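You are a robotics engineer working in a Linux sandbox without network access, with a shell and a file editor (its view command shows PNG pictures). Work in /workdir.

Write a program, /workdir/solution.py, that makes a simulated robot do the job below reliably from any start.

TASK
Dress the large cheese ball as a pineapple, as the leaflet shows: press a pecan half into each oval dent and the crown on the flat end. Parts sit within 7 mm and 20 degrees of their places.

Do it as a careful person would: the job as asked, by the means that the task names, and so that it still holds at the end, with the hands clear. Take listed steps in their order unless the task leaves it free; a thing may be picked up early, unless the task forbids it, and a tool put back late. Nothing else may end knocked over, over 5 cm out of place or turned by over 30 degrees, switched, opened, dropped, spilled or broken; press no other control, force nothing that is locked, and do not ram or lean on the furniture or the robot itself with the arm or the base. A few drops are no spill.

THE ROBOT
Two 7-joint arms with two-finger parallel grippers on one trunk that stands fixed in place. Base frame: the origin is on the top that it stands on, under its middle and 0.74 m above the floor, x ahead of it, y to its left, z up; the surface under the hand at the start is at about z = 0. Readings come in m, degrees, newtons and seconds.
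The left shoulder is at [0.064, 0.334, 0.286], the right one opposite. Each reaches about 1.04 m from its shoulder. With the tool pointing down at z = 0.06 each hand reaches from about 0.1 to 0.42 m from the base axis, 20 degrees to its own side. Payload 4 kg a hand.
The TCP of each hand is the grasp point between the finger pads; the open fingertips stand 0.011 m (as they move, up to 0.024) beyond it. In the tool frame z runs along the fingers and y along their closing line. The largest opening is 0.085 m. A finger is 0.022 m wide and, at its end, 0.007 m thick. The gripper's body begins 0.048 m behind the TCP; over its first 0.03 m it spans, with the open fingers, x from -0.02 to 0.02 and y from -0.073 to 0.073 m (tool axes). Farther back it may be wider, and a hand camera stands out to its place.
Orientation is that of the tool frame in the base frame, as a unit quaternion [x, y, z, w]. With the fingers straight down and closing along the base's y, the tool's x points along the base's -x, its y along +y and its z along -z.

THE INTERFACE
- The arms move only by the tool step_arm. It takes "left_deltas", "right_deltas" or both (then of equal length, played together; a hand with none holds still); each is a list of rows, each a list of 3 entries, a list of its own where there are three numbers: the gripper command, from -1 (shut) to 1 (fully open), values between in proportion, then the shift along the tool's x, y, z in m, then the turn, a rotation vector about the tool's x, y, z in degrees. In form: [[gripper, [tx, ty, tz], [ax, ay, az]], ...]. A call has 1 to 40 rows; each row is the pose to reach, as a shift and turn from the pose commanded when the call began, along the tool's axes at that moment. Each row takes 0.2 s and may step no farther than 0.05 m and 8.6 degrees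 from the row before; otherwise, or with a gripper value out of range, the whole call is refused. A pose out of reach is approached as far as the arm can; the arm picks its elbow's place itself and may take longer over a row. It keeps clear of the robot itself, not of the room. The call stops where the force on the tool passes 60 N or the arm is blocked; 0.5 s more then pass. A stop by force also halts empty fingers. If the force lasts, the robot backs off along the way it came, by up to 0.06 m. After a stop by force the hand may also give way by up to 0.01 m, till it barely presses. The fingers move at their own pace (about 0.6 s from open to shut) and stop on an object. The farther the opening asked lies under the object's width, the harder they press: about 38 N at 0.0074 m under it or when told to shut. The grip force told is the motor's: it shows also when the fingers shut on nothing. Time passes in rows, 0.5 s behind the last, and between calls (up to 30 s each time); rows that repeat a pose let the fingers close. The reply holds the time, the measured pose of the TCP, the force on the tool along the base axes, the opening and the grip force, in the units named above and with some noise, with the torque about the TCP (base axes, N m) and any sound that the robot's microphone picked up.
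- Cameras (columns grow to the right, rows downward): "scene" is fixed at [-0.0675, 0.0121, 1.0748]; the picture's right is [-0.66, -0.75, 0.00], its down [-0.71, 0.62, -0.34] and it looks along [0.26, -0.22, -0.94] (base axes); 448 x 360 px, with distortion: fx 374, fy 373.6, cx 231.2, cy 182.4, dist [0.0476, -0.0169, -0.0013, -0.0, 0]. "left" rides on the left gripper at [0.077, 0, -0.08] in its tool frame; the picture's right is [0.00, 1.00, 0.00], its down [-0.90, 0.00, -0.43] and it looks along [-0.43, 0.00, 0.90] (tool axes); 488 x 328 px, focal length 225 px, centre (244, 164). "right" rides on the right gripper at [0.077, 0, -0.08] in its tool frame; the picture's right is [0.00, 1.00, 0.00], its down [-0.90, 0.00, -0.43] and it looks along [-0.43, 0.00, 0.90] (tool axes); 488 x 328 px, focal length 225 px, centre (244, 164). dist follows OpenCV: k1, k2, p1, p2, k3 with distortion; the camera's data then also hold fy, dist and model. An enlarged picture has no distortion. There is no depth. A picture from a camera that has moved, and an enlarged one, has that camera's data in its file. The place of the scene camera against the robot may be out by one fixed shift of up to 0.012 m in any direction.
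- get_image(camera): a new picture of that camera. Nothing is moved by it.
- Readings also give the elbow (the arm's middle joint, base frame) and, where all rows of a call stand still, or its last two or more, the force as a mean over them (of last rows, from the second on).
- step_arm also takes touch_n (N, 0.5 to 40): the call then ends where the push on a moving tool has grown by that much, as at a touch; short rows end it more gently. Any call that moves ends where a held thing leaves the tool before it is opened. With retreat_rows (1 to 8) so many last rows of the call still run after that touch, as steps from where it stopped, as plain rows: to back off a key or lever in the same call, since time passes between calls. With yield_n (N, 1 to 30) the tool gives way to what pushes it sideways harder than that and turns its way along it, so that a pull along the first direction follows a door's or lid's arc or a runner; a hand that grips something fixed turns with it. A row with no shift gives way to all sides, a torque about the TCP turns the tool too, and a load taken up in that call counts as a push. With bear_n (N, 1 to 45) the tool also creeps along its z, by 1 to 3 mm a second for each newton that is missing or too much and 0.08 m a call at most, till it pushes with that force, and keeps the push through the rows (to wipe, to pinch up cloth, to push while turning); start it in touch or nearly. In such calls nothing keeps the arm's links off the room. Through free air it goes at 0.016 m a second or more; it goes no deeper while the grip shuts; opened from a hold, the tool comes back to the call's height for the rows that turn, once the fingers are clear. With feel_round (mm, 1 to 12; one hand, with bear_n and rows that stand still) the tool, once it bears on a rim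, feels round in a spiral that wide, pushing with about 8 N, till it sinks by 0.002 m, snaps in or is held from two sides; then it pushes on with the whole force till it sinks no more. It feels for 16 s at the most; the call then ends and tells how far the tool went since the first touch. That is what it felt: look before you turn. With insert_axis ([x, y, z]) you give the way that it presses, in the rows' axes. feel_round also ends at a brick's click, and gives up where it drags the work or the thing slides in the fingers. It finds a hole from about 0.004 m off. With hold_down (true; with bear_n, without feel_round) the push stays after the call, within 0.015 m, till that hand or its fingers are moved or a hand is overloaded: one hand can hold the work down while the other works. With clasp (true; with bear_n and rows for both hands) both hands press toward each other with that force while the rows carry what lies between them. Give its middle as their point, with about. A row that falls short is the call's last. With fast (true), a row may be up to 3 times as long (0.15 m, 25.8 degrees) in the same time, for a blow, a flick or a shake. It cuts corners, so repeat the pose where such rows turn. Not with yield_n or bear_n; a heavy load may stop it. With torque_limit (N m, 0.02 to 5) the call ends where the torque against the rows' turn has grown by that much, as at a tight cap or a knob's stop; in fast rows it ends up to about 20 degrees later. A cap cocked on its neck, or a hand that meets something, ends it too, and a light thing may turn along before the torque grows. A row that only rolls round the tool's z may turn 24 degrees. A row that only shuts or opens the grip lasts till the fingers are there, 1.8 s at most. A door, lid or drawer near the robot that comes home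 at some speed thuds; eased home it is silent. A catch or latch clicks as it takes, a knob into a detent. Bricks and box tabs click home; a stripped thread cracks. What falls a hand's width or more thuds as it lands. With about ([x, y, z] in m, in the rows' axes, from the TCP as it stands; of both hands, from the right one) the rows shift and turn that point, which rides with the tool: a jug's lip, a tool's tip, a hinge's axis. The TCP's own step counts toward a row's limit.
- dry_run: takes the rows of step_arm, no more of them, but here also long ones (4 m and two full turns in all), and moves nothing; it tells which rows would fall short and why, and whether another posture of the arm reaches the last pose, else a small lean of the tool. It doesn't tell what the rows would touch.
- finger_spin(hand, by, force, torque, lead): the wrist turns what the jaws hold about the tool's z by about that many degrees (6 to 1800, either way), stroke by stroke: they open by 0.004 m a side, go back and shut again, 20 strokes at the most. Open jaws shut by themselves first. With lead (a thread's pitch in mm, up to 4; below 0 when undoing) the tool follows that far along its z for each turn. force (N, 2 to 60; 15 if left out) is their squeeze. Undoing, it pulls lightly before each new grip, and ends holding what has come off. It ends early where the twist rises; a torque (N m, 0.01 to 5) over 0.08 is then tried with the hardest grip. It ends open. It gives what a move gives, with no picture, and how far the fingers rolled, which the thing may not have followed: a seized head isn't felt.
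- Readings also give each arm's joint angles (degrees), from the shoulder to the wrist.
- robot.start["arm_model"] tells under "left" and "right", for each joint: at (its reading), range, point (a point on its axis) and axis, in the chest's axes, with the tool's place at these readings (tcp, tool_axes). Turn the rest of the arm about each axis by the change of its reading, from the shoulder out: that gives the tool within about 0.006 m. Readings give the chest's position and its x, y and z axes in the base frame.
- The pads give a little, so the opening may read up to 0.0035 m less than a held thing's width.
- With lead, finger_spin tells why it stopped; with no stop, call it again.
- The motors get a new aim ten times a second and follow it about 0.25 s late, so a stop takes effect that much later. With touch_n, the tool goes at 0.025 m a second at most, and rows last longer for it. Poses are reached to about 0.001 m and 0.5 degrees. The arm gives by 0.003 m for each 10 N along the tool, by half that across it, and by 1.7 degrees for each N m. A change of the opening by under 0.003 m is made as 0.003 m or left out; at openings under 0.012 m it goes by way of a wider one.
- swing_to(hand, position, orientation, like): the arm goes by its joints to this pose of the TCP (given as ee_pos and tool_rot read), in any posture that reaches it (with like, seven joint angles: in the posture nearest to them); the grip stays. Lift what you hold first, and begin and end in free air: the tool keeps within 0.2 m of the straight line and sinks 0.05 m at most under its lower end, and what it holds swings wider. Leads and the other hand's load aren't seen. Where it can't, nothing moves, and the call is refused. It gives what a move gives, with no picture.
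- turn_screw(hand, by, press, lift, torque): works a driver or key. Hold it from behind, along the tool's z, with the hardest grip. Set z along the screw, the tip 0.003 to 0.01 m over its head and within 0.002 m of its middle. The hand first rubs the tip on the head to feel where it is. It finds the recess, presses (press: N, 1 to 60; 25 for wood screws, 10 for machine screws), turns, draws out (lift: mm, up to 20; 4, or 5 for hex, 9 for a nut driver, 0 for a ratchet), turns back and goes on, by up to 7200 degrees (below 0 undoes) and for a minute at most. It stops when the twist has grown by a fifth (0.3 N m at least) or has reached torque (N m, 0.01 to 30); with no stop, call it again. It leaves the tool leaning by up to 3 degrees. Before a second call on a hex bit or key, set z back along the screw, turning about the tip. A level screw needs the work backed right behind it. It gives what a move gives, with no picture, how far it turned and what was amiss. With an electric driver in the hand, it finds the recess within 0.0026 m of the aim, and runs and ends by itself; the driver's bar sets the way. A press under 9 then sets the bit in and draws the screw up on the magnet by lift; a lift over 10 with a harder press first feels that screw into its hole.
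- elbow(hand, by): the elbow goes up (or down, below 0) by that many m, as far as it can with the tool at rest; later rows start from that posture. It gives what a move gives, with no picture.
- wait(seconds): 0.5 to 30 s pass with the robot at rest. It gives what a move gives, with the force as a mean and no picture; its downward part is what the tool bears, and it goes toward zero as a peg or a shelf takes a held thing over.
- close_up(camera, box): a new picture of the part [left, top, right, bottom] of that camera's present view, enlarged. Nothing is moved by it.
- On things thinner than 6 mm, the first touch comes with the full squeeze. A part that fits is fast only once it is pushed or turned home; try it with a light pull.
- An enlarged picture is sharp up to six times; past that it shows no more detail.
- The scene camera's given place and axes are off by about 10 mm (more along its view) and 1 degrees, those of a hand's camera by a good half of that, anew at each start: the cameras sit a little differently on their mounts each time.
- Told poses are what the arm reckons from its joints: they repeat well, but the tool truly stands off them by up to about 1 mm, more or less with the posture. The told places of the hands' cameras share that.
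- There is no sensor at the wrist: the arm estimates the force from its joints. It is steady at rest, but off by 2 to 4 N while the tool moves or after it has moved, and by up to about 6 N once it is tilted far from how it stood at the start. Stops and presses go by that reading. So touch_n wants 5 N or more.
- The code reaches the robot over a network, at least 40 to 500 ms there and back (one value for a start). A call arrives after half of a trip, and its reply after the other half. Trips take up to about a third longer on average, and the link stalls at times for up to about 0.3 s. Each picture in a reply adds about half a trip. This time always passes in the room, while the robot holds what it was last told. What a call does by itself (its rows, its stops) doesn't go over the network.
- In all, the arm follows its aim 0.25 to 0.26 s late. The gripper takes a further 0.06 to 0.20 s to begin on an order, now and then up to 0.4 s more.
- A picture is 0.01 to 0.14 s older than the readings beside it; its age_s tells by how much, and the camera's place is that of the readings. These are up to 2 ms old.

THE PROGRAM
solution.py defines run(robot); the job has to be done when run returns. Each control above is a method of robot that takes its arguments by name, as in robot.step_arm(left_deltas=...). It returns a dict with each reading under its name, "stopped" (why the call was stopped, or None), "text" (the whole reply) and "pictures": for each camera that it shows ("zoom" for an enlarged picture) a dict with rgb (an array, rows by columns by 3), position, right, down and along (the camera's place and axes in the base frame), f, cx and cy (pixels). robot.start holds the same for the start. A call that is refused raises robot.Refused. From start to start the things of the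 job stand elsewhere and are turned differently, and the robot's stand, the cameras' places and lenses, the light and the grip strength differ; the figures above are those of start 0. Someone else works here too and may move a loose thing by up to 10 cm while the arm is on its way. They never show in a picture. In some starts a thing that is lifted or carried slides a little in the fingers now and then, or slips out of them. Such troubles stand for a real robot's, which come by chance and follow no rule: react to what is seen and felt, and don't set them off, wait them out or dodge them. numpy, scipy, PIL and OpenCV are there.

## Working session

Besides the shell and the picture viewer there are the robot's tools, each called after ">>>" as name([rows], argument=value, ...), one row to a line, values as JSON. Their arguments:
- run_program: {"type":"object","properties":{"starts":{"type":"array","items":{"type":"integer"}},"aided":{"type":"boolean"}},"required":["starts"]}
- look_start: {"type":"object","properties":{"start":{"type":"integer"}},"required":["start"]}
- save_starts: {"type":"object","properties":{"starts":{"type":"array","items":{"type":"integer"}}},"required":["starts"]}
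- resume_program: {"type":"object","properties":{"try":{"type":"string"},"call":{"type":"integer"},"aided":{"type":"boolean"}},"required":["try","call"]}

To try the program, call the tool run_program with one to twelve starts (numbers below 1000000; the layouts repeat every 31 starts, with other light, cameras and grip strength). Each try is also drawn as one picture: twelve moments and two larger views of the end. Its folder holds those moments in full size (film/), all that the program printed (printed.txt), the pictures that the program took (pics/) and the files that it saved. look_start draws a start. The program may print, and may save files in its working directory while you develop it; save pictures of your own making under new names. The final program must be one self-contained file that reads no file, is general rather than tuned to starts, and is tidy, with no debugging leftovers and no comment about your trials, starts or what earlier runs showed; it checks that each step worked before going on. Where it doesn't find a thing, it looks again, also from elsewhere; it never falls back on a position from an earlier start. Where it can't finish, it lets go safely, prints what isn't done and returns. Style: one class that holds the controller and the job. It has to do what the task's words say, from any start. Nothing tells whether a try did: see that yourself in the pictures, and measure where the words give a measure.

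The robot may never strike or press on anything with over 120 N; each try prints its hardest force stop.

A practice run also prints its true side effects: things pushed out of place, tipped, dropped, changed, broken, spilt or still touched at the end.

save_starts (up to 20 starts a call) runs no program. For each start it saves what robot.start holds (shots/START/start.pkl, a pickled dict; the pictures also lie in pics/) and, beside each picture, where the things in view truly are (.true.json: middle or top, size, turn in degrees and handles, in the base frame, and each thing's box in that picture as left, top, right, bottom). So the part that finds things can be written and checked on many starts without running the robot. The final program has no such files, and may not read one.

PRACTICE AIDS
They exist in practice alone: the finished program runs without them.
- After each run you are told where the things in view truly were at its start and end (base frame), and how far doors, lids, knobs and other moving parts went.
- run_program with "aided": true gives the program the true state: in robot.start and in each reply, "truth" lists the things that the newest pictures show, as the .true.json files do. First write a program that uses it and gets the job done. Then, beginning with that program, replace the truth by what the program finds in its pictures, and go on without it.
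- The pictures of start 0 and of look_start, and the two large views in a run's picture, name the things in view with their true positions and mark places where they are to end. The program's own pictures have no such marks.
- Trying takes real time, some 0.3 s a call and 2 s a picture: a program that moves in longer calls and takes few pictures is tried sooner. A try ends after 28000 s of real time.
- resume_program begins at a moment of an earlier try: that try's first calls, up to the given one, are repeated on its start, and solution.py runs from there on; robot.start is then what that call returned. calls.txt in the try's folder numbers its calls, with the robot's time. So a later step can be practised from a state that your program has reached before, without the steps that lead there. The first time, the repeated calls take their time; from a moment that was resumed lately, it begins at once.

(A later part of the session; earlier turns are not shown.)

```bash
cd /workdir; for s in 0 1 2 7; do echo == $s; grep -E "^Setback|^no free|^nowhere|^swing|SWING|Traceback|^the " runs/044_start$s/printed.txt | cut -c1-70 | sed 's/SWING DEVIATES.*/SWING/' | sort | uniq -c | sort -rn | head -14; done; grep -nE "   in |   press" runs/044_start1/printed.txt | cut -c1-230 | sed -n 17,110p
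```

```text
== 0
     68 Setback: its shape is not seen clearly.
     57 Setback: no grip fits the pecan.
     40   SWING
     39 Setback: the platter was not where it had been.
     33 swing refused: it found no way there; nothing moved
     21 nowhere to park the left arm
     16 nowhere to park the right arm
     12 Setback: it is not under the hand.
      5 no free way for the right arm
      5 Setback: the pecan does not lie well in its dent.
      5 Setback: it is not where it was seen.
      4 Setback: swing refused: it found no way there; nothing moved.
      3 Setback: the right hand did not arrive: stopped (right hand): the held
      3 Setback: the fingers closed on nothing.
== 1
     53   SWING
     48 swing refused: it found no way there; nothing moved
     44 Setback: the platter was not where it had been.
     32 Setback: its shape is not seen clearly.
     15 nowhere to park the left arm
     12 Setback: a pecan has left its place.
      4 Setback: swing refused: it found no way there; nothing moved.
      4 Setback: no grip fits the crown.
      3 Setback: no grip fits the pecan.
      2 nowhere to park the right arm
      2 Setback: the pecan does not lie well in its dent.
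      2 Setback: the fingers met something.
      2 Setback: the fingers closed on nothing.
      1 Setback: the right hand did not arrive: stopped in row 1 (right hand):
== 2
     86 Setback: its shape is not seen clearly.
     26   SWING
     19 nowhere to park the left arm
     18 nowhere to park the right arm
     17 Setback: the platter was not where it had been.
     12 swing refused: it found no way there; nothing moved
      8 no free way for the left arm
      8 Setback: swing refused: it found no way there; nothing moved.
      7 no free way for the right arm
      3 Setback: no loose pecan is seen.
      1 Setback: the fingers closed on nothing.
== 7
     88   SWING
     62 swing refused: it found no way there; nothing moved
     55 Setback: the platter was not where it had been.
     22 Setback: swing refused: it found no way there; nothing moved.
     19 nowhere to park the right arm
     18 Setback: its shape is not seen clearly.
     16 Setback: no grip fits the pecan.
     15 nowhere to park the left arm
     13 Setback: it is not where it was seen.
      7 Setback: it is not under the hand.
      6 Setback: the right hand did not arrive: it fell short.
      1 the left hand did not arrive: stopped (left hand): the force on the to
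      1 Setback: the pecan does not lie well in its dent.
      1 Setback: no loose pecan is seen.
157:[767 c451 p125]    press right True lean 0 F0 1.7 7.0:0.0 5.1:0.6 3.8:1.0 1.7:0.8 1.7:0.8 0.7:0.8 0.4:1.0 0.2:2.0 0.1:3.6
158:[770 c454 p126]    in 4 True err [-0.1  0.8  0. ] yaw 0 mis 0.30 gr 0.197 TRUE err [-2. -0.  0.] yaw -0 tilt -1
159:[785 c463 p126]    press right True lean 0 F0 1.0 3.8:0.0 2.9:-0.4 1.5:-0.6 1.0:0.2 1.0:0.1 0.8:4.9 0.8:5.0 0.8:7.3
160:[788 c466 p127]    in 4 True err [-0.1  0.8  0. ] yaw 0 mis 0.29 gr 0.192 TRUE err [-2. -0.  0.] yaw -0 tilt -1
168:[847 c498 p133]    press left True lean 0 F0 -0.3 7.4:0.0 4.9:0.7 4.0:-0.4 1.9:-0.3 1.9:-0.3 0.5:-0.2 0.1:0.1 0.0:0.0 -0.1:2.7
169:[850 c501 p134]    in 5 True err [ 0.2 -0.1  0. ] yaw 0 mis 0.17 gr 0.137 TRUE err [-2. -1.  0.] yaw 0 tilt -1
170:[865 c510 p134]    press left True lean 0 F0 -1.0 3.9:0.0 2.8:-0.2 2.1:-0.1 0.6:-0.6 0.4:0.8 0.4:1.1 0.3:4.6 0.1:6.2
171:[868 c513 p135]    in 5 True err [ 0.2 -0.1  0. ] yaw 0 mis 0.18 gr 0.137 TRUE err [-2. -1.  0.] yaw 0 tilt -1
261:[1230 c721 p202]    press right True lean 0 F0 2.0 7.0:0.0 5.5:-0.7 3.8:-0.3 2.7:-0.3 1.9:-0.1 0.6:-0.4 0.6:-0.2 0.3:1.5 0.4:2.5 0.4:5.1
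262:[1233 c724 p203]    in 6 True err [-0.3  0.6  0. ] yaw -0 mis 0.21 gr 0.188 TRUE err [-2. -1. -0.] yaw -1 tilt -1
263:[1247 c732 p203]    press right True lean 0 F0 2.1 4.3:0.0 3.3:-0.3 2.1:-0.9 1.2:-0.7 0.7:1.7 0.6:3.0 0.6:5.1
264:[1250 c735 p204]    in 6 True err [-0.3  0.7  0. ] yaw 0 mis 0.18 gr 0.186 TRUE err [-2. -1. -0.] yaw -1 tilt -1
294:[1415 c825 p227]    press left True lean 0 F0 -2.1 6.7:0.0 5.5:0.5 3.5:1.9 2.0:1.5 2.1:1.4 0.9:1.4 0.3:2.1 0.3:2.1 0.0:3.3
295:[1418 c828 p228]    in 7 True err [0.2 0.7 0. ] yaw 1 mis 0.34 gr 0.153 TRUE err [-1.  0.  0.] yaw -0 tilt -1
296:[1433 c837 p228]    press left True lean 0 F0 -1.5 4.0:0.0 3.0:-0.9 2.1:-1.5 1.1:-2.3 0.3:-0.3 0.3:1.1 0.3:2.5 0.2:5.1
297:[1436 c840 p229]    in 7 True err [0.3 0.6 0. ] yaw 1 mis 0.33 gr 0.156 TRUE err [-1.  0.  0.] yaw -0 tilt -1
360:[1725 c999 p276]    press right True lean 0 F0 2.4 7.2:0.0 5.1:1.0 3.7:0.8 2.0:0.7 2.0:0.8 1.1:0.8 0.3:1.2 0.2:2.9
361:[1728 c1002 p277]    in 8 True err [0.2 0.7 0. ] yaw -0 mis 0.18 gr 0.189 TRUE err [-2. -0.  0.] yaw -0 tilt -1
362:[1741 c1010 p277]    press right True lean 0 F0 1.8 4.3:0.0 3.3:-0.0 1.9:-0.0 0.9:-0.1 0.5:1.1 0.5:2.7 0.5:7.3
363:[1745 c1013 p278]    in 8 True err [0.2 0.7 0. ] yaw -0 mis 0.19 gr 0.186 TRUE err [-2. -0.  0.] yaw -0 tilt -1
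376:[1797 c1045 p287]    press right True lean 0 F0 3.2 7.1:0.0 4.9:0.4 3.9:0.2 2.2:-1.1 1.2:-0.6 1.2:-0.7 0.1:-0.1 -0.0:1.9 -0.0:3.0
377:[1801 c1048 p288]    in 9 True err [-0.4  0.1  0. ] yaw -0 mis 0.24 gr 0.129 TRUE err [-2. -1.  1.] yaw 0 tilt -1
378:[1815 c1057 p288]    press right True lean 0 F0 1.0 4.0:0.0 3.1:-0.0 1.6:-0.4 0.8:-0.1 0.8:-0.1 0.5:2.5 0.4:4.0 0.1:8.1
379:[1819 c1060 p289]    in 9 True err [-0.4  0.2  0. ] yaw -0 mis 0.24 gr 0.130 TRUE err [-2. -1.  1.] yaw 0 tilt -1
420:[2027 c1175 p321]    press right True lean 0 F0 2.0 7.1:0.0 5.3:-0.0 3.8:0.1 2.2:0.3 1.5:0.2 0.9:0.2 0.6:0.5 0.3:3.3
421:[2030 c1178 p322]    in 10 True err [0.2 0.9 0. ] yaw -1 mis 0.40 gr 0.194 TRUE err [-2.  0. -0.] yaw 0 tilt -1
422:[2043 c1186 p322]    press right True lean 0 F0 1.4 4.5:0.0 3.0:-0.2 2.3:-0.4 0.9:0.2 0.5:1.5 0.4:3.4 0.3:6.1
423:[2046 c1189 p323]    in 10 True err [0.2 0.8 0. ] yaw -0 mis 0.26 gr 0.194 TRUE err [-2.  0. -0.] yaw 0 tilt -1
607:[2691 c1565 p441]    press left True lean 4 F0 -2.6 7.4:0.0 5.2:-0.1 3.6:0.5 2.3:1.0 1.5:1.9 1.0:1.5 0.1:1.4 0.1:1.4 -0.0:4.3
608:[2694 c1568 p442]    in 12 True err [ 0.9 -0.2  0. ] yaw 0 mis 0.19 gr 0.174 TRUE err [-2. -0.  0.] yaw -0 tilt -1
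609:[2707 c1576 p442]    press left True lean 4 F0 -2.3 4.5:0.0 3.1:2.4 2.4:2.2 1.2:-0.1 0.6:2.1 0.6:4.2 0.5:5.3
610:[2711 c1579 p443]    in 12 True err [ 0.9 -0.   0. ] yaw -0 mis 0.18 gr 0.175 TRUE err [-2. -0.  0.] yaw -0 tilt -1
633:[2785 c1623 p454]    press left True lean 0 F0 0.3 7.2:0.0 5.2:-0.4 3.3:-0.3 1.9:0.7 1.8:2.6
634:[2788 c1626 p455]    in 13 True err [1.6 0.8 0. ] yaw -0 mis 0.21 gr 0.136 TRUE err [6. 0. 0.] yaw 0 tilt -1
635:[2798 c1632 p455]    press left True lean 0 F0 -1.2 3.9:0.0 3.3:1.4 2.6:1.8 1.8:4.4 1.7:6.1
636:[2801 c1635 p456]    in 13 True err [1.6 0.8 0. ] yaw -0 mis 0.20 gr 0.133 TRUE err [6. 0. 0.] yaw 0 tilt -1
637:[2809 c1638 p457]    in 0 False err [-6.8 -0.6  0. ] yaw -1 mis 0.20 gr 0.174 TRUE err [-2.  0. -0.] yaw 0 tilt 0
640:[2813 c1642 p459]    in 1 False err [-7.8 -0.6  0. ] yaw -1 mis 0.17 gr 0.158 TRUE err [-2.  0.  1.] yaw 0 tilt -1
643:[2819 c1646 p461]    in 2 False err [-7.1 -1.5  0. ] yaw -1 mis 0.16 gr 0.163 TRUE err [-2. -1. -1.] yaw -0 tilt 1
646:[2827 c1650 p463]    in 3 False err [-9.  -0.2  0. ] yaw -1 mis 0.44 gr 0.169 TRUE err [-3.  0.  0.] yaw -1 tilt -1
649:[2833 c1654 p465]    in 4 False err [-7.6 -1.2  0. ] yaw -0 mis 0.28 gr 0.189 TRUE err [-2. -0.  0.] yaw -0 tilt -1
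652:[2841 c1658 p467]    in 5 False err [-7.8 -1.4  0. ] yaw -1 mis 0.17 gr 0.143 TRUE err [-2. -1.  0.] yaw 0 tilt -1
656:[2853 c1665 p469]    in 6 False err [-6.3 -1.8  0. ] yaw -1 mis 0.17 gr 0.195 TRUE err [-2. -1. -0.] yaw 0 tilt -1
660:[2866 c1673 p471]    in 7 False err [-6.8  0.3  0. ] yaw 0 mis 0.31 gr 0.152 TRUE err [-1.  0.  0.] yaw -0 tilt -1
663:[2873 c1677 p473]    in 8 False err [-8.2 -0.7  0. ] yaw -0 mis 0.19 gr 0.176 TRUE err [-2. -0.  0.] yaw -0 tilt -1
666:[2880 c1681 p475]    in 9 False err [-8.9 -0.4  0. ] yaw -0 mis 0.23 gr 0.136 TRUE err [-2. -1.  1.] yaw 0 tilt -1
670:[2893 c1688 p477]    in 10 False err [-5.9 -0.6  0. ] yaw -1 mis 0.28 gr 0.193 TRUE err [-2.  0. -0.] yaw 0 tilt -1
673:[2901 c1692 p479]    in 12 False err [-6.8  0.7  0. ] yaw -1 mis 0.18 gr 0.180 TRUE err [-2. -0.  0.] yaw -0 tilt -1
677:[2918 c1700 p481]    in 13 True err [-0.2  0.3  0. ] yaw 0 mis 0.22 gr 0.130 TRUE err [6. 0. 0.] yaw 0 tilt -1
678:[2931 c1707 p481]    press left True lean 0 F0 0.1 3.8:0.0 3.1:-1.0 2.4:-1.2 1.8:0.4 1.8:2.1 1.7:5.5
679:[2934 c1710 p482]    in 13 True err [-0.4  0.4  0. ] yaw 0 mis 0.22 gr 0.129 TRUE err [6. 0. 0.] yaw 0 tilt -1
845:[3733 c2145 p609]    press right True lean 0 F0 2.3 3.7:0.0 2.9:0.4 1.7:0.7 1.0:0.5 0.4:2.4 0.4:3.5 0.5:5.7
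846:[3736 c2148 p610]    in 1 True err [-0.1 -0.7  0. ] yaw -0 mis 0.19 gr 0.164 TRUE err [-2.  0.  1.] yaw -1 tilt -1
853:[3772 c2169 p615]    press right True lean 0 F0 0.3 7.3:0.0 4.7:1.2 3.8:1.4 1.6:1.7 1.6:1.7 0.8:2.1 0.4:4.0
854:[3775 c2172 p616]    in 2 True err [0.1 0.1 0. ] yaw 0 mis 0.34 gr 0.179 TRUE err [-1.  0. -0.] yaw 0 tilt 1
855:[3790 c2181 p616]    press right True lean 0 F0 2.0 3.9:0.0 3.0:0.1 2.0:0.4 1.1:-0.0 0.2:0.7 0.1:3.1 0.0:4.9 0.0:8.2
856:[3793 c2184 p617]    in 2 True err [0.2 0.  0. ] yaw 1 mis 0.35 gr 0.184 TRUE err [-1.  0. -0.] yaw 0 tilt 1
871:[3873 c2229 p627]    press right True lean 0 F0 -1.9 7.1:0.0 4.9:1.3 3.3:1.4 2.3:1.9 1.6:2.3 0.6:2.3 0.6:5.3
872:[3876 c2232 p628]    in 3 False  TRUE err [43. -0. -6.] yaw -1 tilt -15
891:[3955 c2277 p643]    press right True lean 0 F0 2.3 7.3:0.0 4.9:-0.1 3.5:-0.4 2.5:-0.2 1.2:0.3 0.5:1.4 0.5:1.3 0.5:3.3
892:[3958 c2280 p644]    in 3 True err [-0.7 -0.7  0. ] yaw -0 mis 0.30 gr 0.164 TRUE err [-0.  1.  1.] yaw -0 tilt -1
893:[3973 c2289 p644]    press right True lean 0 F0 4.8 4.0:0.0 3.1:-0.1 2.2:-0.5 1.1:0.3 0.9:1.5 0.9:3.2 0.9:4.5 0.8:7.1
894:[3976 c2292 p645]    in 3 True err [-0.7 -0.6  0. ] yaw -0 mis 0.30 gr 0.164 TRUE err [-0.  1.  1.] yaw -0 tilt -1
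920:[4082 c2351 p663]    press right True lean 0 F0 1.9 7.0:0.0 5.1:0.0 3.5:0.2 2.2:0.1 1.3:-0.0 0.8:0.9 0.7:1.8 0.6:3.5
921:[4085 c2354 p664]    in 4 True err [-0.4  0.5  0. ] yaw -0 mis 0.21 gr 0.194 TRUE err [-0.  1.  0.] yaw -0 tilt -1
922:[4098 c2362 p664]    press right True lean 0 F0 2.1 4.4:0.0 3.4:0.7 2.5:0.4 1.1:0.3 0.6:1.5 0.5:3.1 0.4:7.0
923:[4101 c2365 p665]    in 4 True err [-0.3  0.7  0. ] yaw -0 mis 0.21 gr 0.192 TRUE err [-0.  1.  0.] yaw -0 tilt -1
1166:[5083 c2868 p801]    press right True lean 0 F0 0.1 7.2:0.0 5.1:-0.1 3.6:0.4 2.5:0.4 1.7:0.2 0.3:0.6 0.3:0.3 -0.0:4.1
1167:[5087 c2871 p802]    in 6 True err [ 0.2  0.5 -0. ] yaw -1 mis 0.26 gr 0.192 TRUE err [-1. -0.  0.] yaw 0 tilt 1
1168:[5101 c2880 p802]    press right True lean 0 F0 1.8 3.8:0.0 2.9:-0.2 2.0:-0.8 0.9:-0.8 0.2:0.5 0.2:2.5 0.1:4.5 0.0:6.9
1169:[5105 c2883 p803]    in 6 True err [ 0.2  0.5 -0. ] yaw -1 mis 0.28 gr 0.186 TRUE err [-1. -0.  0.] yaw 0 tilt 1
1198:[5234 c2955 p824]    press left True lean 0 F0 0.2 6.8:0.0 4.3:-1.3 3.3:-0.5 1.1:-0.2 1.3:-0.0 0.4:-0.5 0.4:-0.5 0.1:0.3 -0.1:1.4 0.0:2.6
1199:[5238 c2958 p825]    in 7 True err [ 1.5 -1.1  0. ] yaw 0 mis 0.22 gr 0.130 TRUE err [ 0. -1. -0.] yaw -0 tilt -1
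1200:[5253 c2967 p825]    press left True lean 0 F0 0.2 3.8:0.0 2.5:-0.2 1.4:-0.8 0.8:0.2 0.6:2.0 0.6:4.1 0.6:4.2 0.6:5.3
1201:[5256 c2970 p826]    in 7 True err [ 1.6 -0.9  0. ] yaw 1 mis 0.23 gr 0.126 TRUE err [ 0. -1. -0.] yaw -0 tilt -1
1238:[5413 c3056 p846]    press left True lean 0 F0 -0.1 6.4:0.0 5.0:-0.3 4.0:0.8 1.9:-1.2 1.8:-1.3 1.2:-0.2 1.2:0.7 1.3:2.5
1239:[5416 c3059 p847]    in 8 True err [1. 0. 0.] yaw 0 mis 0.39 gr 0.187 TRUE err [-0.  1.  1.] yaw -0 tilt -1
1240:[5431 c3068 p847]    press left True lean 0 F0 -0.1 4.0:0.0 3.1:-0.5 2.0:-0.5 0.8:-0.7 0.6:1.4 0.6:2.0 0.7:3.6 0.6:5.5
1241:[5435 c3071 p848]    in 8 True err [1.2 0.1 0. ] yaw 0 mis 0.39 gr 0.191 TRUE err [-0.  1.  1.] yaw -0 tilt -1
1260:[5504 c3111 p861]    press right True lean 0 F0 2.5 7.0:0.0 5.1:-0.4 3.5:-1.0 2.0:-1.1 0.9:-0.7 0.9:-0.9 0.5:4.0
1261:[5507 c3114 p862]    in 9 True err [-0.1 -1.6  0. ] yaw 0 mis 0.30 gr 0.142 TRUE err [-0.  0.  1.] yaw 0 tilt -1
1262:[5520 c3122 p862]    press right True lean 0 F0 2.6 4.4:0.0 2.9:0.4 2.1:0.4 1.2:0.6 0.9:3.7 0.9:3.5 0.6:6.8
1263:[5524 c3125 p863]    in 9 True err [-0.2 -1.5  0. ] yaw 0 mis 0.30 gr 0.147 TRUE err [-0.  0.  1.] yaw 0 tilt -1
1422:[6138 c3490 p982]    press left True lean 0 F0 -1.5 6.8:0.0 5.3:0.1 4.1:0.9 2.2:1.5 1.4:0.5 0.8:-0.8 0.8:-0.8 -0.6:-0.7 -0.7:0.9 -0.6:2.2 -0.7:3.7
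1423:[6142 c3493 p983]    in 11 False  TRUE err [22. 24. -6.] yaw 1 tilt -18
2241:[11142 c5648 p1630]    press right True lean 30 F0 -1.3 10.6:0.0 7.1:-0.7 5.5:4.4 4.8:6.2 4.6:4.1 4.5:7.1 4.6:8.7
2246:[11189 c5677 p1634]    press right True lean 45 F0 -2.6 10.8:0.0 7.7:0.5 4.5:1.4 3.5:1.4 2.3:1.0 1.0:2.0 0.9:1.7 -0.1:2.4 -1.2:7.2 -1.8:3.6 -1.9:6.0 -1.9:6.1 -1.9:9.2
2255:[11249 c5716 p1642]    press right False lean 75 F0 -3.5 10.5:0.0 7.8:0.5 4.6:0.4 3.0:-0.1 2.1:-0.1 1.6:-0.6 0.2:-0.0 -0.7:0.5 -2.3:-0.1 -3.0:0.3 -4.5:0.3 -5.5:0.2 -6.2:-0.3 -6.8:0.5
2265:[11329 c5764 p1654]    press right False lean 45 F0 -2.6 10.4:0.0 7.2:-0.1 4.2:0.6 3.4:0.8 2.1:1.0 2.1:1.0 0.2:1.3 -0.7:1.6 -1.6:1.7 -3.0:1.9 -3.0:1.9 -4.7:2.4 -5.6:2.2 -6.3:1.5
2270:[11376 c5794 p1658]    press right True lean 45 F0 -2.0 10.8:0.0 7.7:0.0 4.7:0.4 3.5:-0.2 2.4:-0.3 1.3:-1.0 0.4:-1.0 -0.2:-0.7 -1.0:-0.9 -1.8:1.2 -2.5:2.3 -1.6:5.8 -1.6:7.3 -1.7:9.2
```

```bash
cd /workdir; f(){ grep -vE "   match|   press|   in .* True|lifted|^recover|\] fit|=== dent|look_further" $1 | cut -c1-215; }; sed -n 424,606p runs/044_start1/printed.txt | grep -vE "   match|   press|   in .* True|lifted|^recover|\] fit"| cut -c1-200 | head -70; echo; echo START2; f runs/044_start2/printed.txt | grep -vE "platter was not|put_down|^.* at \[" | head -90
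```

```text
[2046 c1189 p323] === dent 11
[2046 c1189 p323] look_further False 1
[2046 c1189 p323] inspect pecan [0.18  0.    0.008] hints 1
[2052 c1193 p325] park left
[2057 c1196 p326] park right
[2069 c1201 p327]    -> [ 0.1801 -0.0011  0.0094] yaw 45 tilt 21 flat False mis 0.69 [0.159 0.09  0.126] true ([0.18, 0.0, 0.005], -135.0, 0)
[2069 c1201 p327] take left cost 1.0 gap 0.0060 w 0.0181 tilt 6 clear 0.011 
[2083 c1209 p328] put_down
[2095 c1216 p328]    at [ 0.1064 -0.1936  0.0921]
[2095 c1216 p328] === dent 11
[2095 c1216 p328] inspect pecan [ 0.1   -0.2    0.006] hints 1
[2105 c1224 p332]    -> [ 0.101  -0.1985  0.0045] yaw 47 tilt 0 flat True mis 0.20 [0.146 0.07  0.075] true ([0.101, -0.198, 0.005], -133.0, 0)
[2105 c1224 p332] take left cost 0.0 gap 0.0060 w 0.0181 tilt 0 clear 0.026 
  SWING DEVIATES call 1244 left from [ 47.5  28.1 -20.2 108.8  56.   25.2  71. ] like [ 66.7  27.8  22.  108.6 121.9 -29.6 116.6] got [ 47.5  28.1 -20.2 108.8  56.   25.2  71. ] [ 0.3495 -0.1473  0.17
swing refused: it found no way there; nothing moved
  SWING DEVIATES call 1244 left from [ 47.5  28.1 -20.2 108.8  56.   25.2  71. ] like [ 59.3  31.8  19.6  98.4 129.6 -41.1  82. ] got [ 47.5  28.1 -20.2 108.8  56.   25.2  71. ] [ 0.3796 -0.1535  0.17
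swing refused: it found no way there; nothing moved
  SWING DEVIATES call 1244 left from [ 47.5  28.1 -20.2 108.8  56.   25.2  71. ] like [ 41.4  27.8 -21.9 113.9 103.7  11.7  96.4] got [ 47.5  28.1 -20.2 108.8  56.   25.2  71. ] [ 0.3837 -0.1642  0.19
swing refused: it found no way there; nothing moved
Setback: the platter was not where it had been.
[2145 c1244 p340] put_down
[2157 c1250 p340]    at [ 0.22   -0.2     0.0928]
[2157 c1250 p340] === dent 11
[2157 c1250 p340] inspect pecan [ 0.22  -0.2    0.006] hints 3
[2167 c1257 p344]    -> [ 0.2195 -0.2014  0.0045] yaw 45 tilt 0 flat True mis 0.21 [0.146 0.067 0.074] true ([0.22, -0.2, 0.005], 45.0, 0)
[2167 c1257 p344] take left cost 0.0 gap 0.0060 w 0.0181 tilt 0 clear 0.047 
  SWING DEVIATES call 1275 left from [ 44.7  28.3 -24.  109.5  59.6  26.1  67.9] like [ 66.7  27.9  21.9 108.5 122.  -29.6 116.4] got [ 44.7  28.3 -24.  109.5  59.6  26.1  67.9] [ 0.3494 -0.1484  0.17
swing refused: it found no way there; nothing moved
  SWING DEVIATES call 1275 left from [ 44.7  28.3 -24.  109.5  59.6  26.1  67.9] like [ 59.3  31.8  19.6  98.2 129.7 -41.1  81.8] got [ 44.7  28.3 -24.  109.5  59.6  26.1  67.9] [ 0.3795 -0.1546  0.17
swing refused: it found no way there; nothing moved
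  SWING DEVIATES call 1275 left from [ 44.7  28.3 -24.  109.5  59.6  26.1  67.9] like [ 35.7  27.5 -23.3 118.9 149.4  -2.  123.5] got [ 44.7  28.3 -24.  109.5  59.6  26.1  67.9] [ 0.3273 -0.1315  0.15
swing refused: it found no way there; nothing moved
Setback: the platter was not where it had been.
[2198 c1275 p352] put_down
[2212 c1281 p352]    at [ 0.22   -0.28    0.0928]
[2212 c1281 p352] === dent 11
[2212 c1281 p352] inspect pecan [ 0.22  -0.28   0.006] hints 3
[2222 c1288 p356]    -> [ 0.221  -0.2805  0.0045] yaw 90 tilt 0 flat True mis 0.22 [0.119 0.12  0.088] true ([0.221, -0.279, 0.005], 90.0, 0)
[2222 c1288 p356] take left cost 0.0 gap 0.0060 w 0.0181 tilt 0 clear 0.039 
Setback: the platter was not where it had been.
[2256 c1309 p364] put_down
[2270 c1315 p364]    at [ 0.14   -0.24    0.0928]
[2270 c1315 p364] === dent 11
[2270 c1315 p364] inspect pecan [ 0.14  -0.24   0.006] hints 3
[2286 c1324 p368]    -> [ 0.1393 -0.2409  0.0048] yaw -90 tilt 2 flat False mis 0.29 [0.123 0.15  0.063] true ([0.14, -0.24, 0.005], -90.0, 0)
[2286 c1324 p368] take left cost 1.0 gap 0.0060 w 0.0181 tilt 15 clear 0.032 
[2305 c1333 p369] put_down
[2315 c1339 p369]    at [ 0.2136 -0.2336  0.0921]
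[2315 c1339 p369] === dent 11
[2315 c1339 p369] inspect pecan [ 0.22  -0.24   0.006] hints 3
[2326 c1346 p373]    -> [ 0.2197 -0.2406  0.0045] yaw -44 tilt 0 flat True mis 0.24 [0.097 0.105 0.137] true ([0.22, -0.24, 0.005], -44.0, 0)
[2326 c1346 p373] take left cost 0.0 gap 0.0060 w 0.0181 tilt 0 clear 0.052 
  SWING DEVIATES call 1364 left from [ 45.3  28.2 -22.8 109.1  57.4  25.9  70. ] like [ 66.8  27.8  22.  108.6 121.9 -29.5 116.5] got [ 45.3  28.2 -22.8 109.1  57.4  25.9  70. ] [ 0.3489 -0.1477  0.17
swing refused: it found no way there; nothing moved
  SWING DEVIATES call 1364 left from [ 45.3  28.2 -22.8 109.1  57.4  25.9  70. ] like [ 59.4  31.7  19.6  98.4 129.6 -41.1  81.9] got [ 45.3  28.2 -22.8 109.1  57.4  25.9  70. ] [ 0.379  -0.1539  0.17
swing refused: it found no way there; nothing moved
  SWING DEVIATES call 1364 left from [ 45.3  28.2 -22.8 109.1  57.4  25.9  70. ] like [ 40.4  27.8 -23.1 114.1 103.3  12.   96.9] got [ 45.3  28.2 -22.8 109.1  57.4  25.9  70. ] [ 0.3829 -0.1631  0.19
swing refused: it found no way there; nothing moved
Setback: the platter was not where it had been.
[2353 c1364 p381] put_down
[2368 c1370 p381]    at [ 0.22   -0.32    0.0928]
[2368 c1370 p381] === dent 11
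[2368 c1370 p381] inspect pecan [ 0.22  -0.32   0.006] hints 3
[2380 c1378 p385]    -> [ 0.2204 -0.3211  0.0046] yaw 91 tilt 0 flat True mis 0.38 [0.109 0.105 0.082] true ([0.22, -0.32, 0.005], -90.0, 0)
[2380 c1378 p385] take left cost 0.0 gap 0.0060 w 0.0181 tilt 0 clear 0.035 
  SWING DEVIATES call 1399 left from [ 45.1  28.1 -23.1 109.6  58.7  25.8  68.9] like [ 66.8  28.   21.9 108.3 122.2 -29.5 116.1] got [ 45.1  28.1 -23.1 109.6  58.7  25.8  68.9] [ 0.349  -0.1497  0.17
swing refused: it found no way there; nothing moved
  SWING DEVIATES call 1399 left from [ 45.1  28.1 -23.1 109.6  58.7  25.8  68.9] like [ 59.5  31.9  19.6  98.1 129.7 -41.1  81.6] got [ 45.1  28.1 -23.1 109.6  58.7  25.8  68.9] [ 0.3791 -0.1559  0.17
swing refused: it found no way there; nothing moved
  SWING DEVIATES call 1399 left from [ 45.1  28.1 -23.1 109.6  58.7  25.8  68.9] like [ 36.   27.6 -23.1 118.7 149.9  -2.  122.9] got [ 45.1  28.1 -23.1 109.6  58.7  25.8  68.9] [ 0.3269 -0.1328  0.15

START2
[0 c0 p0] park left
[28 c14 p8] park right
[58 c29 p16] inspect pecan [0.577 0.139 0.008] hints 9
[74 c36 p19]    -> [0.5711 0.1424 0.0046] yaw 52 tilt 0 flat True mis 0.22 [0.072 0.065] true ([0.571, 0.143, 0.005], 51.0, 0)
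[74 c36 p19] inspect pecan [ 0.144 -0.018  0.008] hints 8
[85 c41 p22]    -> [ 0.1387 -0.019   0.0047] yaw 139 tilt 0 flat True mis 0.26 [0.096 0.107] true ([0.139, -0.019, 0.005], 138.0, 0)
[85 c41 p22] inspect pecan [ 0.176 -0.293  0.008] hints 9
[100 c48 p25]    -> [ 0.1727 -0.3035  0.0048] yaw -176 tilt 0 flat True mis 0.30 [0.089 0.053] true ([0.173, -0.303, 0.005], 3.0, 0)
[100 c48 p25] inspect pecan [0.207 0.069 0.008] hints 10
[108 c53 p28]    -> [0.2082 0.0677 0.0047] yaw -2 tilt 0 flat True mis 0.26 [0.1   0.131] true ([0.208, 0.068, 0.005], -3.0, 0)
[108 c53 p28] take left cost 0.0 gap 0.0060 w 0.0181 tilt 0 clear 0.036 
[164 c84 p32] inspect pecan [0.484 0.167 0.008] hints 10
[177 c91 p36]    -> [0.4893 0.1629 0.0047] yaw 139 tilt 0 flat True mis 0.20 [0.096 0.094 0.09 ] true ([0.489, 0.163, 0.005], 138.0, 0)
[177 c91 p36] take left cost 0.0 gap 0.0060 w 0.0181 tilt 0 clear 0.060 
[232 c123 p40] inspect pecan [0.442 0.168 0.008] hints 10
[240 c128 p43]    -> [0.441  0.1723 0.0047] yaw -84 tilt 0 flat True mis 0.31 [0.104 0.067] true ([0.441, 0.172, 0.005], -85.0, 0)
[240 c128 p43] take left cost 0.0 gap 0.0060 w 0.0181 tilt 0 clear 0.060 
[296 c160 p47] inspect pecan [0.375 0.127 0.008] hints 9
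[305 c165 p50]    -> [0.3734 0.1271 0.0045] yaw 51 tilt 180 flat True mis 0.16 [0.012 0.028] true ([0.373, 0.127, 0.005], 50.0, 180)
[305 c165 p50] take left cost 4.3 gap 0.0060 w 0.0181 tilt 65 clear 0.008 
[339 c180 p51] inspect pecan [0.18  0.04  0.006] hints 9
[349 c185 p54]    -> [0.1842 0.0197 0.0046] yaw -72 tilt 0 flat True mis 0.31 [0.132 0.117] true ([0.184, 0.02, 0.005], 107.0, 0)
[349 c185 p54] take left cost 0.0 gap 0.0060 w 0.0181 tilt 0 clear 0.011 
[404 c216 p58] inspect pecan [ 0.195 -0.177  0.008] hints 8
[417 c223 p61]    -> [ 0.1878 -0.1882  0.0046] yaw 32 tilt 0 flat True mis 0.21 [0.095 0.069] true ([0.188, -0.188, 0.005], -149.0, 0)
[417 c223 p61] take left cost 0.0 gap 0.0060 w 0.0181 tilt 0 clear 0.038 
  SWING DEVIATES call 240 left from [  40.4   36.9  -40.3   98.7 -117.6  -60.6 -110.1] like [ 41.1  24.1 -26.2 126.4 -80.6 -21.3 -38.8] got [  40.4   36.9  -40.3   98.7 -117.6  -60.6 -110.1] [ 0.342  -0.0738  0.1578
swing refused: it found no way there; nothing moved
[460 c249 p69] inspect pecan [ 0.14  -0.12   0.006] hints 6
[468 c255 p72]    -> [ 0.1405 -0.1203  0.0047] yaw 91 tilt 0 flat True mis 0.27 [0.118 0.06 ] true ([0.14, -0.12, 0.005], 90.0, 0)
[468 c255 p72] take left cost 0.0 gap 0.0060 w 0.0181 tilt 0 clear 0.024 
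[523 c288 p76] inspect pecan [ 0.257 -0.031  0.008] hints 5
[534 c294 p79]    -> [ 0.2522 -0.0341  0.0047] yaw 76 tilt 0 flat True mis 0.24 [0.124 0.061] true ([0.252, -0.034, 0.005], -105.0, 0)
[534 c294 p79] take left cost 0.0 gap 0.0060 w 0.0181 tilt 0 clear 0.052 
Setback: the fingers closed on nothing.
[553 c305 p81] inspect pecan [0.229 0.021 0.008] hints 4
[561 c310 p84]    -> [0.2273 0.0249 0.0046] yaw 71 tilt 0 flat True mis 0.19 [0.122 0.139] true ([0.227, 0.025, 0.005], -109.0, 0)
[561 c310 p84] take left cost 0.0 gap 0.0060 w 0.0181 tilt 0 clear 0.060 
[607 c336 p92] inspect pecan [ 0.22  -0.2    0.006] hints 5
[614 c341 p95]    -> [ 0.2205 -0.2002  0.0047] yaw -44 tilt 0 flat True mis 0.25 [0.094 0.091] true ([0.22, -0.2, 0.005], 135.0, 0)
[614 c341 p95] take left cost 0.0 gap 0.0060 w 0.0181 tilt 0 clear 0.060 
[665 c371 p99] inspect pecan [ 0.236 -0.102  0.008] hints 3
[672 c376 p102] park right
[679 c380 p103]    -> [ 0.2369 -0.0999  0.0048] yaw 6 tilt 0 flat True mis 0.29 [0.121 0.119 0.109] true ([0.236, -0.1, 0.005], -174.0, 0)
[679 c380 p103] take left cost 0.0 gap 0.0060 w 0.0181 tilt 0 clear 0.055 
[727 c405 p111] inspect pecan [ 0.14  -0.16   0.006] hints 4
[728 c408 p113] park right
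[737 c412 p114]    -> [ 0.14   -0.1605  0.0047] yaw 91 tilt 0 flat True mis 0.29 [0.109 0.063] true ([0.14, -0.16, 0.005], -90.0, 0)
[737 c412 p114] take left cost 0.0 gap 0.0060 w 0.0181 tilt 0 clear 0.049 
[797 c447 p118] inspect pecan [ 0.414 -0.4    0.008] hints 4
[800 c450 p120] park left
[816 c456 p121]    -> [ 0.4024 -0.3955  0.0125] yaw -74 tilt 0 flat True mis 0.22 [0.103 0.118] true ([0.402, -0.395, 0.013], 105.0, 0)
[816 c456 p121] take right cost 0.0 gap 0.0060 w 0.0181 tilt 0 clear 0.063 
[867 c486 p125] inspect pecan [ 0.316 -0.602  0.008] hints 6
[885 c494 p129]    -> [ 0.3115 -0.6048  0.0044] yaw -168 tilt 0 flat True mis 0.28 [0.096 0.085 0.109] true ([0.312, -0.605, 0.005], -168.0, 0)
[885 c494 p129] take right cost 0.0 gap 0.0060 w 0.0181 tilt 0 clear 0.060 
[933 c520 p137] inspect pecan [ 0.251 -0.527  0.008] hints 6
[948 c528 p141]    -> [ 0.2495 -0.5275  0.0089] yaw 126 tilt 38 flat False mis 0.34 [0.043 0.122 0.102] true ([0.25, -0.527, 0.009], 126.0, 45)
[948 c528 p141] take right cost 2.4 gap 0.0060 w 0.0306 tilt 38 clear 0.027 
  SWING DEVIATES call 536 right from [-59.9  32.9 -39.3 130.8 108.5  -6.3 136.3] like [-19.7  29.  -60.5 134.1  67.5  30.2 125.9] got [-59.9  32.9 -39.3 130.8 108.5  -6.3 136.3] [ 0.3783 -0.1774  0.1171]
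Setback: swing refused: it found no way there; nothing moved.
  SWING DEVIATES call 536 right from [-59.9  32.9 -39.3 130.8 108.5  -6.3 136.3] like [-20.7  32.2 -57.4 134.4  62.9  32.1 125.7] got [-59.9  32.9 -39.3 130.8 108.5  -6.3 136.3] [ 0.3616 -0.2101  0.092 ]
Setback: swing refused: it found no way there; nothing moved.
[982 c544 p142] inspect pecan [ 0.371 -0.347  0.008] hints 6
[989 c549 p145]    -> [ 0.3717 -0.3473  0.0125] yaw -18 tilt 0 flat True mis 0.17 [0.097 0.113] true ([0.372, -0.347, 0.013], -18.0, 0)
[989 c549 p145] take right cost 0.0 gap 0.0060 w 0.0181 tilt 0 clear 0.060 
[1045 c581 p149] inspect pecan [ 0.26  -0.16   0.006] hints 5
Setback: its shape is not seen clearly.
[1093 c604 p159] park right
[1100 c607 p160] park left
[1109 c612 p162] inspect pecan [ 0.139 -0.017  0.008] hints 3
[1127 c621 p166]    -> [ 0.1385 -0.0189  0.0044] yaw 138 tilt 0 flat False mis 0.46 [0.112 0.091 0.099] true ([0.139, -0.019, 0.005], 138.0, 0)
[1127 c621 p166] take right cost 1.0 gap 0.0060 w 0.0181 tilt 15 clear 0.017 
[1157 c636 p167] inspect pecan [ 0.22  -0.08   0.006] hints 2
[1173 c644 p171]    -> [ 0.2198 -0.0804  0.0044] yaw 135 tilt 0 flat True mis 0.47 [0.115 0.086 0.103] true ([0.22, -0.08, 0.005], 135.0, 0)
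[1173 c644 p171] take right cost 0.0 gap 0.0060 w 0.0181 tilt 0 clear 0.038 
[1217 c668 p179] inspect pecan [0.26  0.    0.006] hints 2
[1228 c675 p183]    -> [0.2597 0.0006 0.0045] yaw -0 tilt 0 flat True mis 0.32 [0.109 0.098 0.143] true ([0.26, 0.0, 0.005], 180.0, 0)
[1228 c675 p183] take right cost 0.0 gap 0.0060 w 0.0181 tilt 0 clear 0.051 
  SWING DEVIATES call 692 right from [ 70.4  29.2  50.8 116.7  68.8 -21.1  78.3] like [ 99.1  24.4  51.7 124.   19.8  31.2  53.9] got [ 70.4  29.2  50.8 116.7  68.8 -21.1  78.3] [ 0.3741 -0.095   0.172 ]
swing refused: it found no way there; nothing moved
[1288 c703 p191] inspect pecan [ 0.58  -0.52   0.006] hints 3
[1295 c708 p194]    -> [ 0.5804 -0.52    0.0045] yaw 90 tilt 0 flat True mis 0.35 [0.139 0.078] true ([0.58, -0.52, 0.005], -90.0, 0)
[1295 c708 p194] take right cost 0.0 gap 0.0060 w 0.0181 tilt 0 clear 0.060 
  SWING DEVIATES call 717 right from [ 67.1  29.   15.3 100.8 110.7 -24.2  83.6] like [ 58.3  32.9  -2.  102.   76.3  16.9  38.1] got [ 67.1  29.   15.3 100.8 110.7 -24.2  83.6] [0.4555 0.186  0.191 ]
Setback: swing refused: it found no way there; nothing moved.
[1332 c725 p195] inspect pecan [ 0.5   -0.56   0.006] hints 3
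[1340 c730 p198]    -> [ 0.501  -0.5599  0.0044] yaw 46 tilt 0 flat True mis 0.20 [0.135 0.085] true ([0.501, -0.559, 0.005], -135.0, 0)
[1340 c730 p198] take right cost 0.0 gap 0.0060 w 0.0181 tilt 0 clear 0.060 
  SWING DEVIATES call 738 right from [ 21.    7.3  16.9  99.8 134.5 -50.3  44.1] like [ 36.4  22.1   0.2 101.5  88.    3.6  18.4] got [ 21.    7.3  16.9  99.8 134.5 -50.3  44.1] [0.6167 0.0545 0.3291]
```

```bash
cd /workdir; ls; wc -l src/*.py; cat mk.sh; cat src/00_head.py src/05_init.py
```

```text
M0.npy
base.py
dev1.py
dev2.py
dev3.py
dev4.py
dev5.py
dev_base.py
dev_exp.py
mk.sh
off.py
pics
plot_layouts.py
recon.py
recon2.py
runs
shots
sol_core.py
solution.py
src
start0
t.py
t2.py
tools.py
v
   83 src/00_head.py
   22 src/05_init.py
  465 src/10_motion.py
  122 src/20_views.py
  184 src/25_scene.py
   72 src/28_table.py
  154 src/30_pecans.py
  155 src/40_handling.py
  286 src/50_job.py
    4 src/90_run.py
 1547 total
#!/bin/bash
cd /workdir; cat src/[0-8]*.py > sol_core.py; cat sol_core.py dev_base.py $1 > solution.py; python3 -c "import ast;ast.parse(open('solution.py').read())"
"""Dress the cheese ball as a pineapple: 14 pecan halves, row by row, then the crown.

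Lengths are in metres. A pose is a pair (position, rotation matrix) in the base frame.
"""
import cv2
import numpy as np
from scipy.ndimage import distance_transform_edt, gaussian_filter, map_coordinates
from scipy.optimize import least_squares
from scipy.spatial.transform import Rotation

HANDS = ("left", "right")
OTHER = {"left": "right", "right": "left"}
UP = np.array([0.0, 0.0, 1.0])
DOWN = np.diag([-1.0, 1.0, -1.0])  # fingers straight down, closing along y

# The hand.
FULL_OPENING = 0.085
CAMERA_AT = np.array([0.077, 0.0, -0.08])
CAMERA_AXES = Rotation.from_matrix(np.array([[0, 1, 0], [-0.9, 0, -0.43], [-0.43, 0, 0.9]]).T).as_matrix()
AIM_OFF_FINGERS = 11  # degrees from the tool's z to the middle of the part of the picture that the fingers leave free
HAND_SPHERES = np.array([  # x, y, z, radius in the tool frame
    [0, 0, -0.078, 0.034], [0, 0.046, -0.088, 0.025], [0, -0.046, -0.088, 0.025],
    [0, 0, -0.128, 0.041], [0, 0, -0.165, 0.040], [0, 0, -0.205, 0.040], [0, 0, -0.250, 0.042],
    [0.080, 0, -0.104, 0.026], [-0.041, 0, -0.113, 0.024],
    [0.055, 0.024, -0.164, 0.028], [0.055, -0.024, -0.164, 0.028]])

# The mast of the robot's head, as capsules: one end, other end, radius.
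MAST = [((0, 0, 0), (0, 0, 0.05), 0.054), ((-0.125, 0, 0.103), (0.075, 0, 0.103), 0.031),
        ((0, 0, 0.11), (-0.16, 0, 0.80), 0.024), ((-0.16, -0.05, 0.95), (-0.16, 0.05, 0.95), 0.16)]

# The ball in the platter's frame (x towards the flat end), in the leaflet's order.
# Each dent: x, y, z in mm, then pitch and roll of its floor in degrees.
DENTS = [(-25.6, 0, 56.6, 1.6, 0), (-67.6, 0, 54.3, -8.7, 0),
         (16.4, 0, 51.8, 12.2, 0), (-109.7, 0, 43.4, -23.0, 0),
         (-46.6, 25.8, 52.8, -3.6, -17.0), (-46.6, -25.8, 52.8, -3.6, 17.0),
         (-4.6, 25.8, 51.5, 7.1, -17.2), (-4.6, -25.8, 51.5, 7.1, 17.2),
         (-88.5, 25.7, 46.2, -15.6, -19.5), (-88.5, -25.7, 46.2, -15.6, 19.5),
         (-25.6, 48.5, 42.6, 1.9, -36.3), (-25.6, -48.5, 42.6, 1.9, 36.3),
         (-67.4, 48.6, 39.6, -9.8, -38.8), (-67.4, -48.6, 39.6, -9.8, 38.8)]
DENT_RADII = (0.0165, 0.0100)
SEAT = (60.2, 0, 26.7, 60.0, 0)  # the round mark on the flat end
BALL_TOP = (-37, 0, 56.6, 0, 0)
BALL_CENTRE = np.array([-0.032, 0.0, 0.012])
BALL_RADII = np.array([0.107, 0.068, 0.046])
PLATTER_RADII = np.array([0.18, 0.10])
BOARD_HEIGHT = 0.008

# Solids with oval sections: both radii, then rows of height and share of the radii.
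# A pecan half has x along it and z out of its grooved dome.
PECAN = ((0.0153, 0.00905),
         np.array([[-0.0045, 0.96], [-0.002, 1], [0, 1], [0.0015, 0.96], [0.003, 0.79], [0.0045, 0.5]]))
# The crown without the tips of its leaves, from the middle of the tuft by which it is held.
CROWN = ((0.019, 0.019), np.array([[-0.06, 0.72], [0, 1], [0.023, 0.53]]))
TUFT_RADIUS = 0.027
TIP_LIFT = 0.0032  # the fingertips stay this far above the base of a pecan that they hold
RELEASE_OPENING = 0.0215  # any wider, and the fingers would meet the pecans in the next dents
FLIP = np.diag([1.0, -1.0, -1.0])

# The leaflet leans back from its front edge, at the far side of the table.
LEAFLET_WIDTH = 0.42
LEAFLET_LENGTH = 0.30
LEAFLET_LEAN = np.radians(28.3)
TABLE = np.array([[-0.64, -0.62], [0.19, 0.62]])  # two corners, in the leaflet's frame
FREE_ROOM = np.array([[-0.73, -0.69], [0.21, 0.95]])  # walls and furniture may stand beyond this
# Its three dark drawings of the platter: place across and up the sheet, both radii, slant in degrees.
LEAFLET_DRAWINGS = [(-0.1265, 0.0615, 0.069, 0.039, 0), (0.0255, 0.0685, 0.069, 0.029, 13),
                    (0.1515, 0.190, 0.045, 0.019, 14)]

# The map of the table.
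CELL = 0.01
GRID = np.moveaxis(np.mgrid[-0.3:1.0:CELL, -1.0:1.0:CELL, 0:1], 0, -1)[:, :, 0]

# What a pixel can show.
UNSEEN, ELSE, WOOD, WHITE, BLUE, CHEESE, NUT, GREEN = range(8)


class Setback(Exception):
    """A step could not be done as planned."""


class PineappleDresser:
    """Controls both arms and does the job."""


    def __init__(self, robot):
        self.robot = robot
        self.state = robot.start
        self.random = np.random.default_rng(1)
        self.chain = {hand: self.read_chain(hand) for hand in HANDS}
        self.aim = {hand: self.pose(hand) for hand in HANDS}
        self.opening = {hand: FULL_OPENING for hand in HANDS}
        self.mount_error = {camera: np.zeros(6) for camera in HANDS + ("scene",)}
        self.wood = {}  # each camera's colour of the table, as its white balance
        self.hands = HANDS  # those whose cameras can be trusted
        self.active = "left"  # the hand that is not parked
        self.held = None  # the plan by which the thing in the active hand was taken
        self.leaflet = None  # pose of the middle of its front edge, x towards the wall
        self.platter = None  # pose of its middle on the table
        self.crown = None  # pose of the crown, unless it is held or lost
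        self.pecans = []  # where loose pecans were last seen
        self.tried = []  # where a thing could not be taken
        self.ground = np.full(GRID.shape[:2], UNSEEN)  # what each cell of the table showed
        self.bare = np.zeros(GRID.shape[:2])  # how far round each cell the table is bare
        self.filled = set()  # the dents that hold a pecan
        self.crowned = False
```

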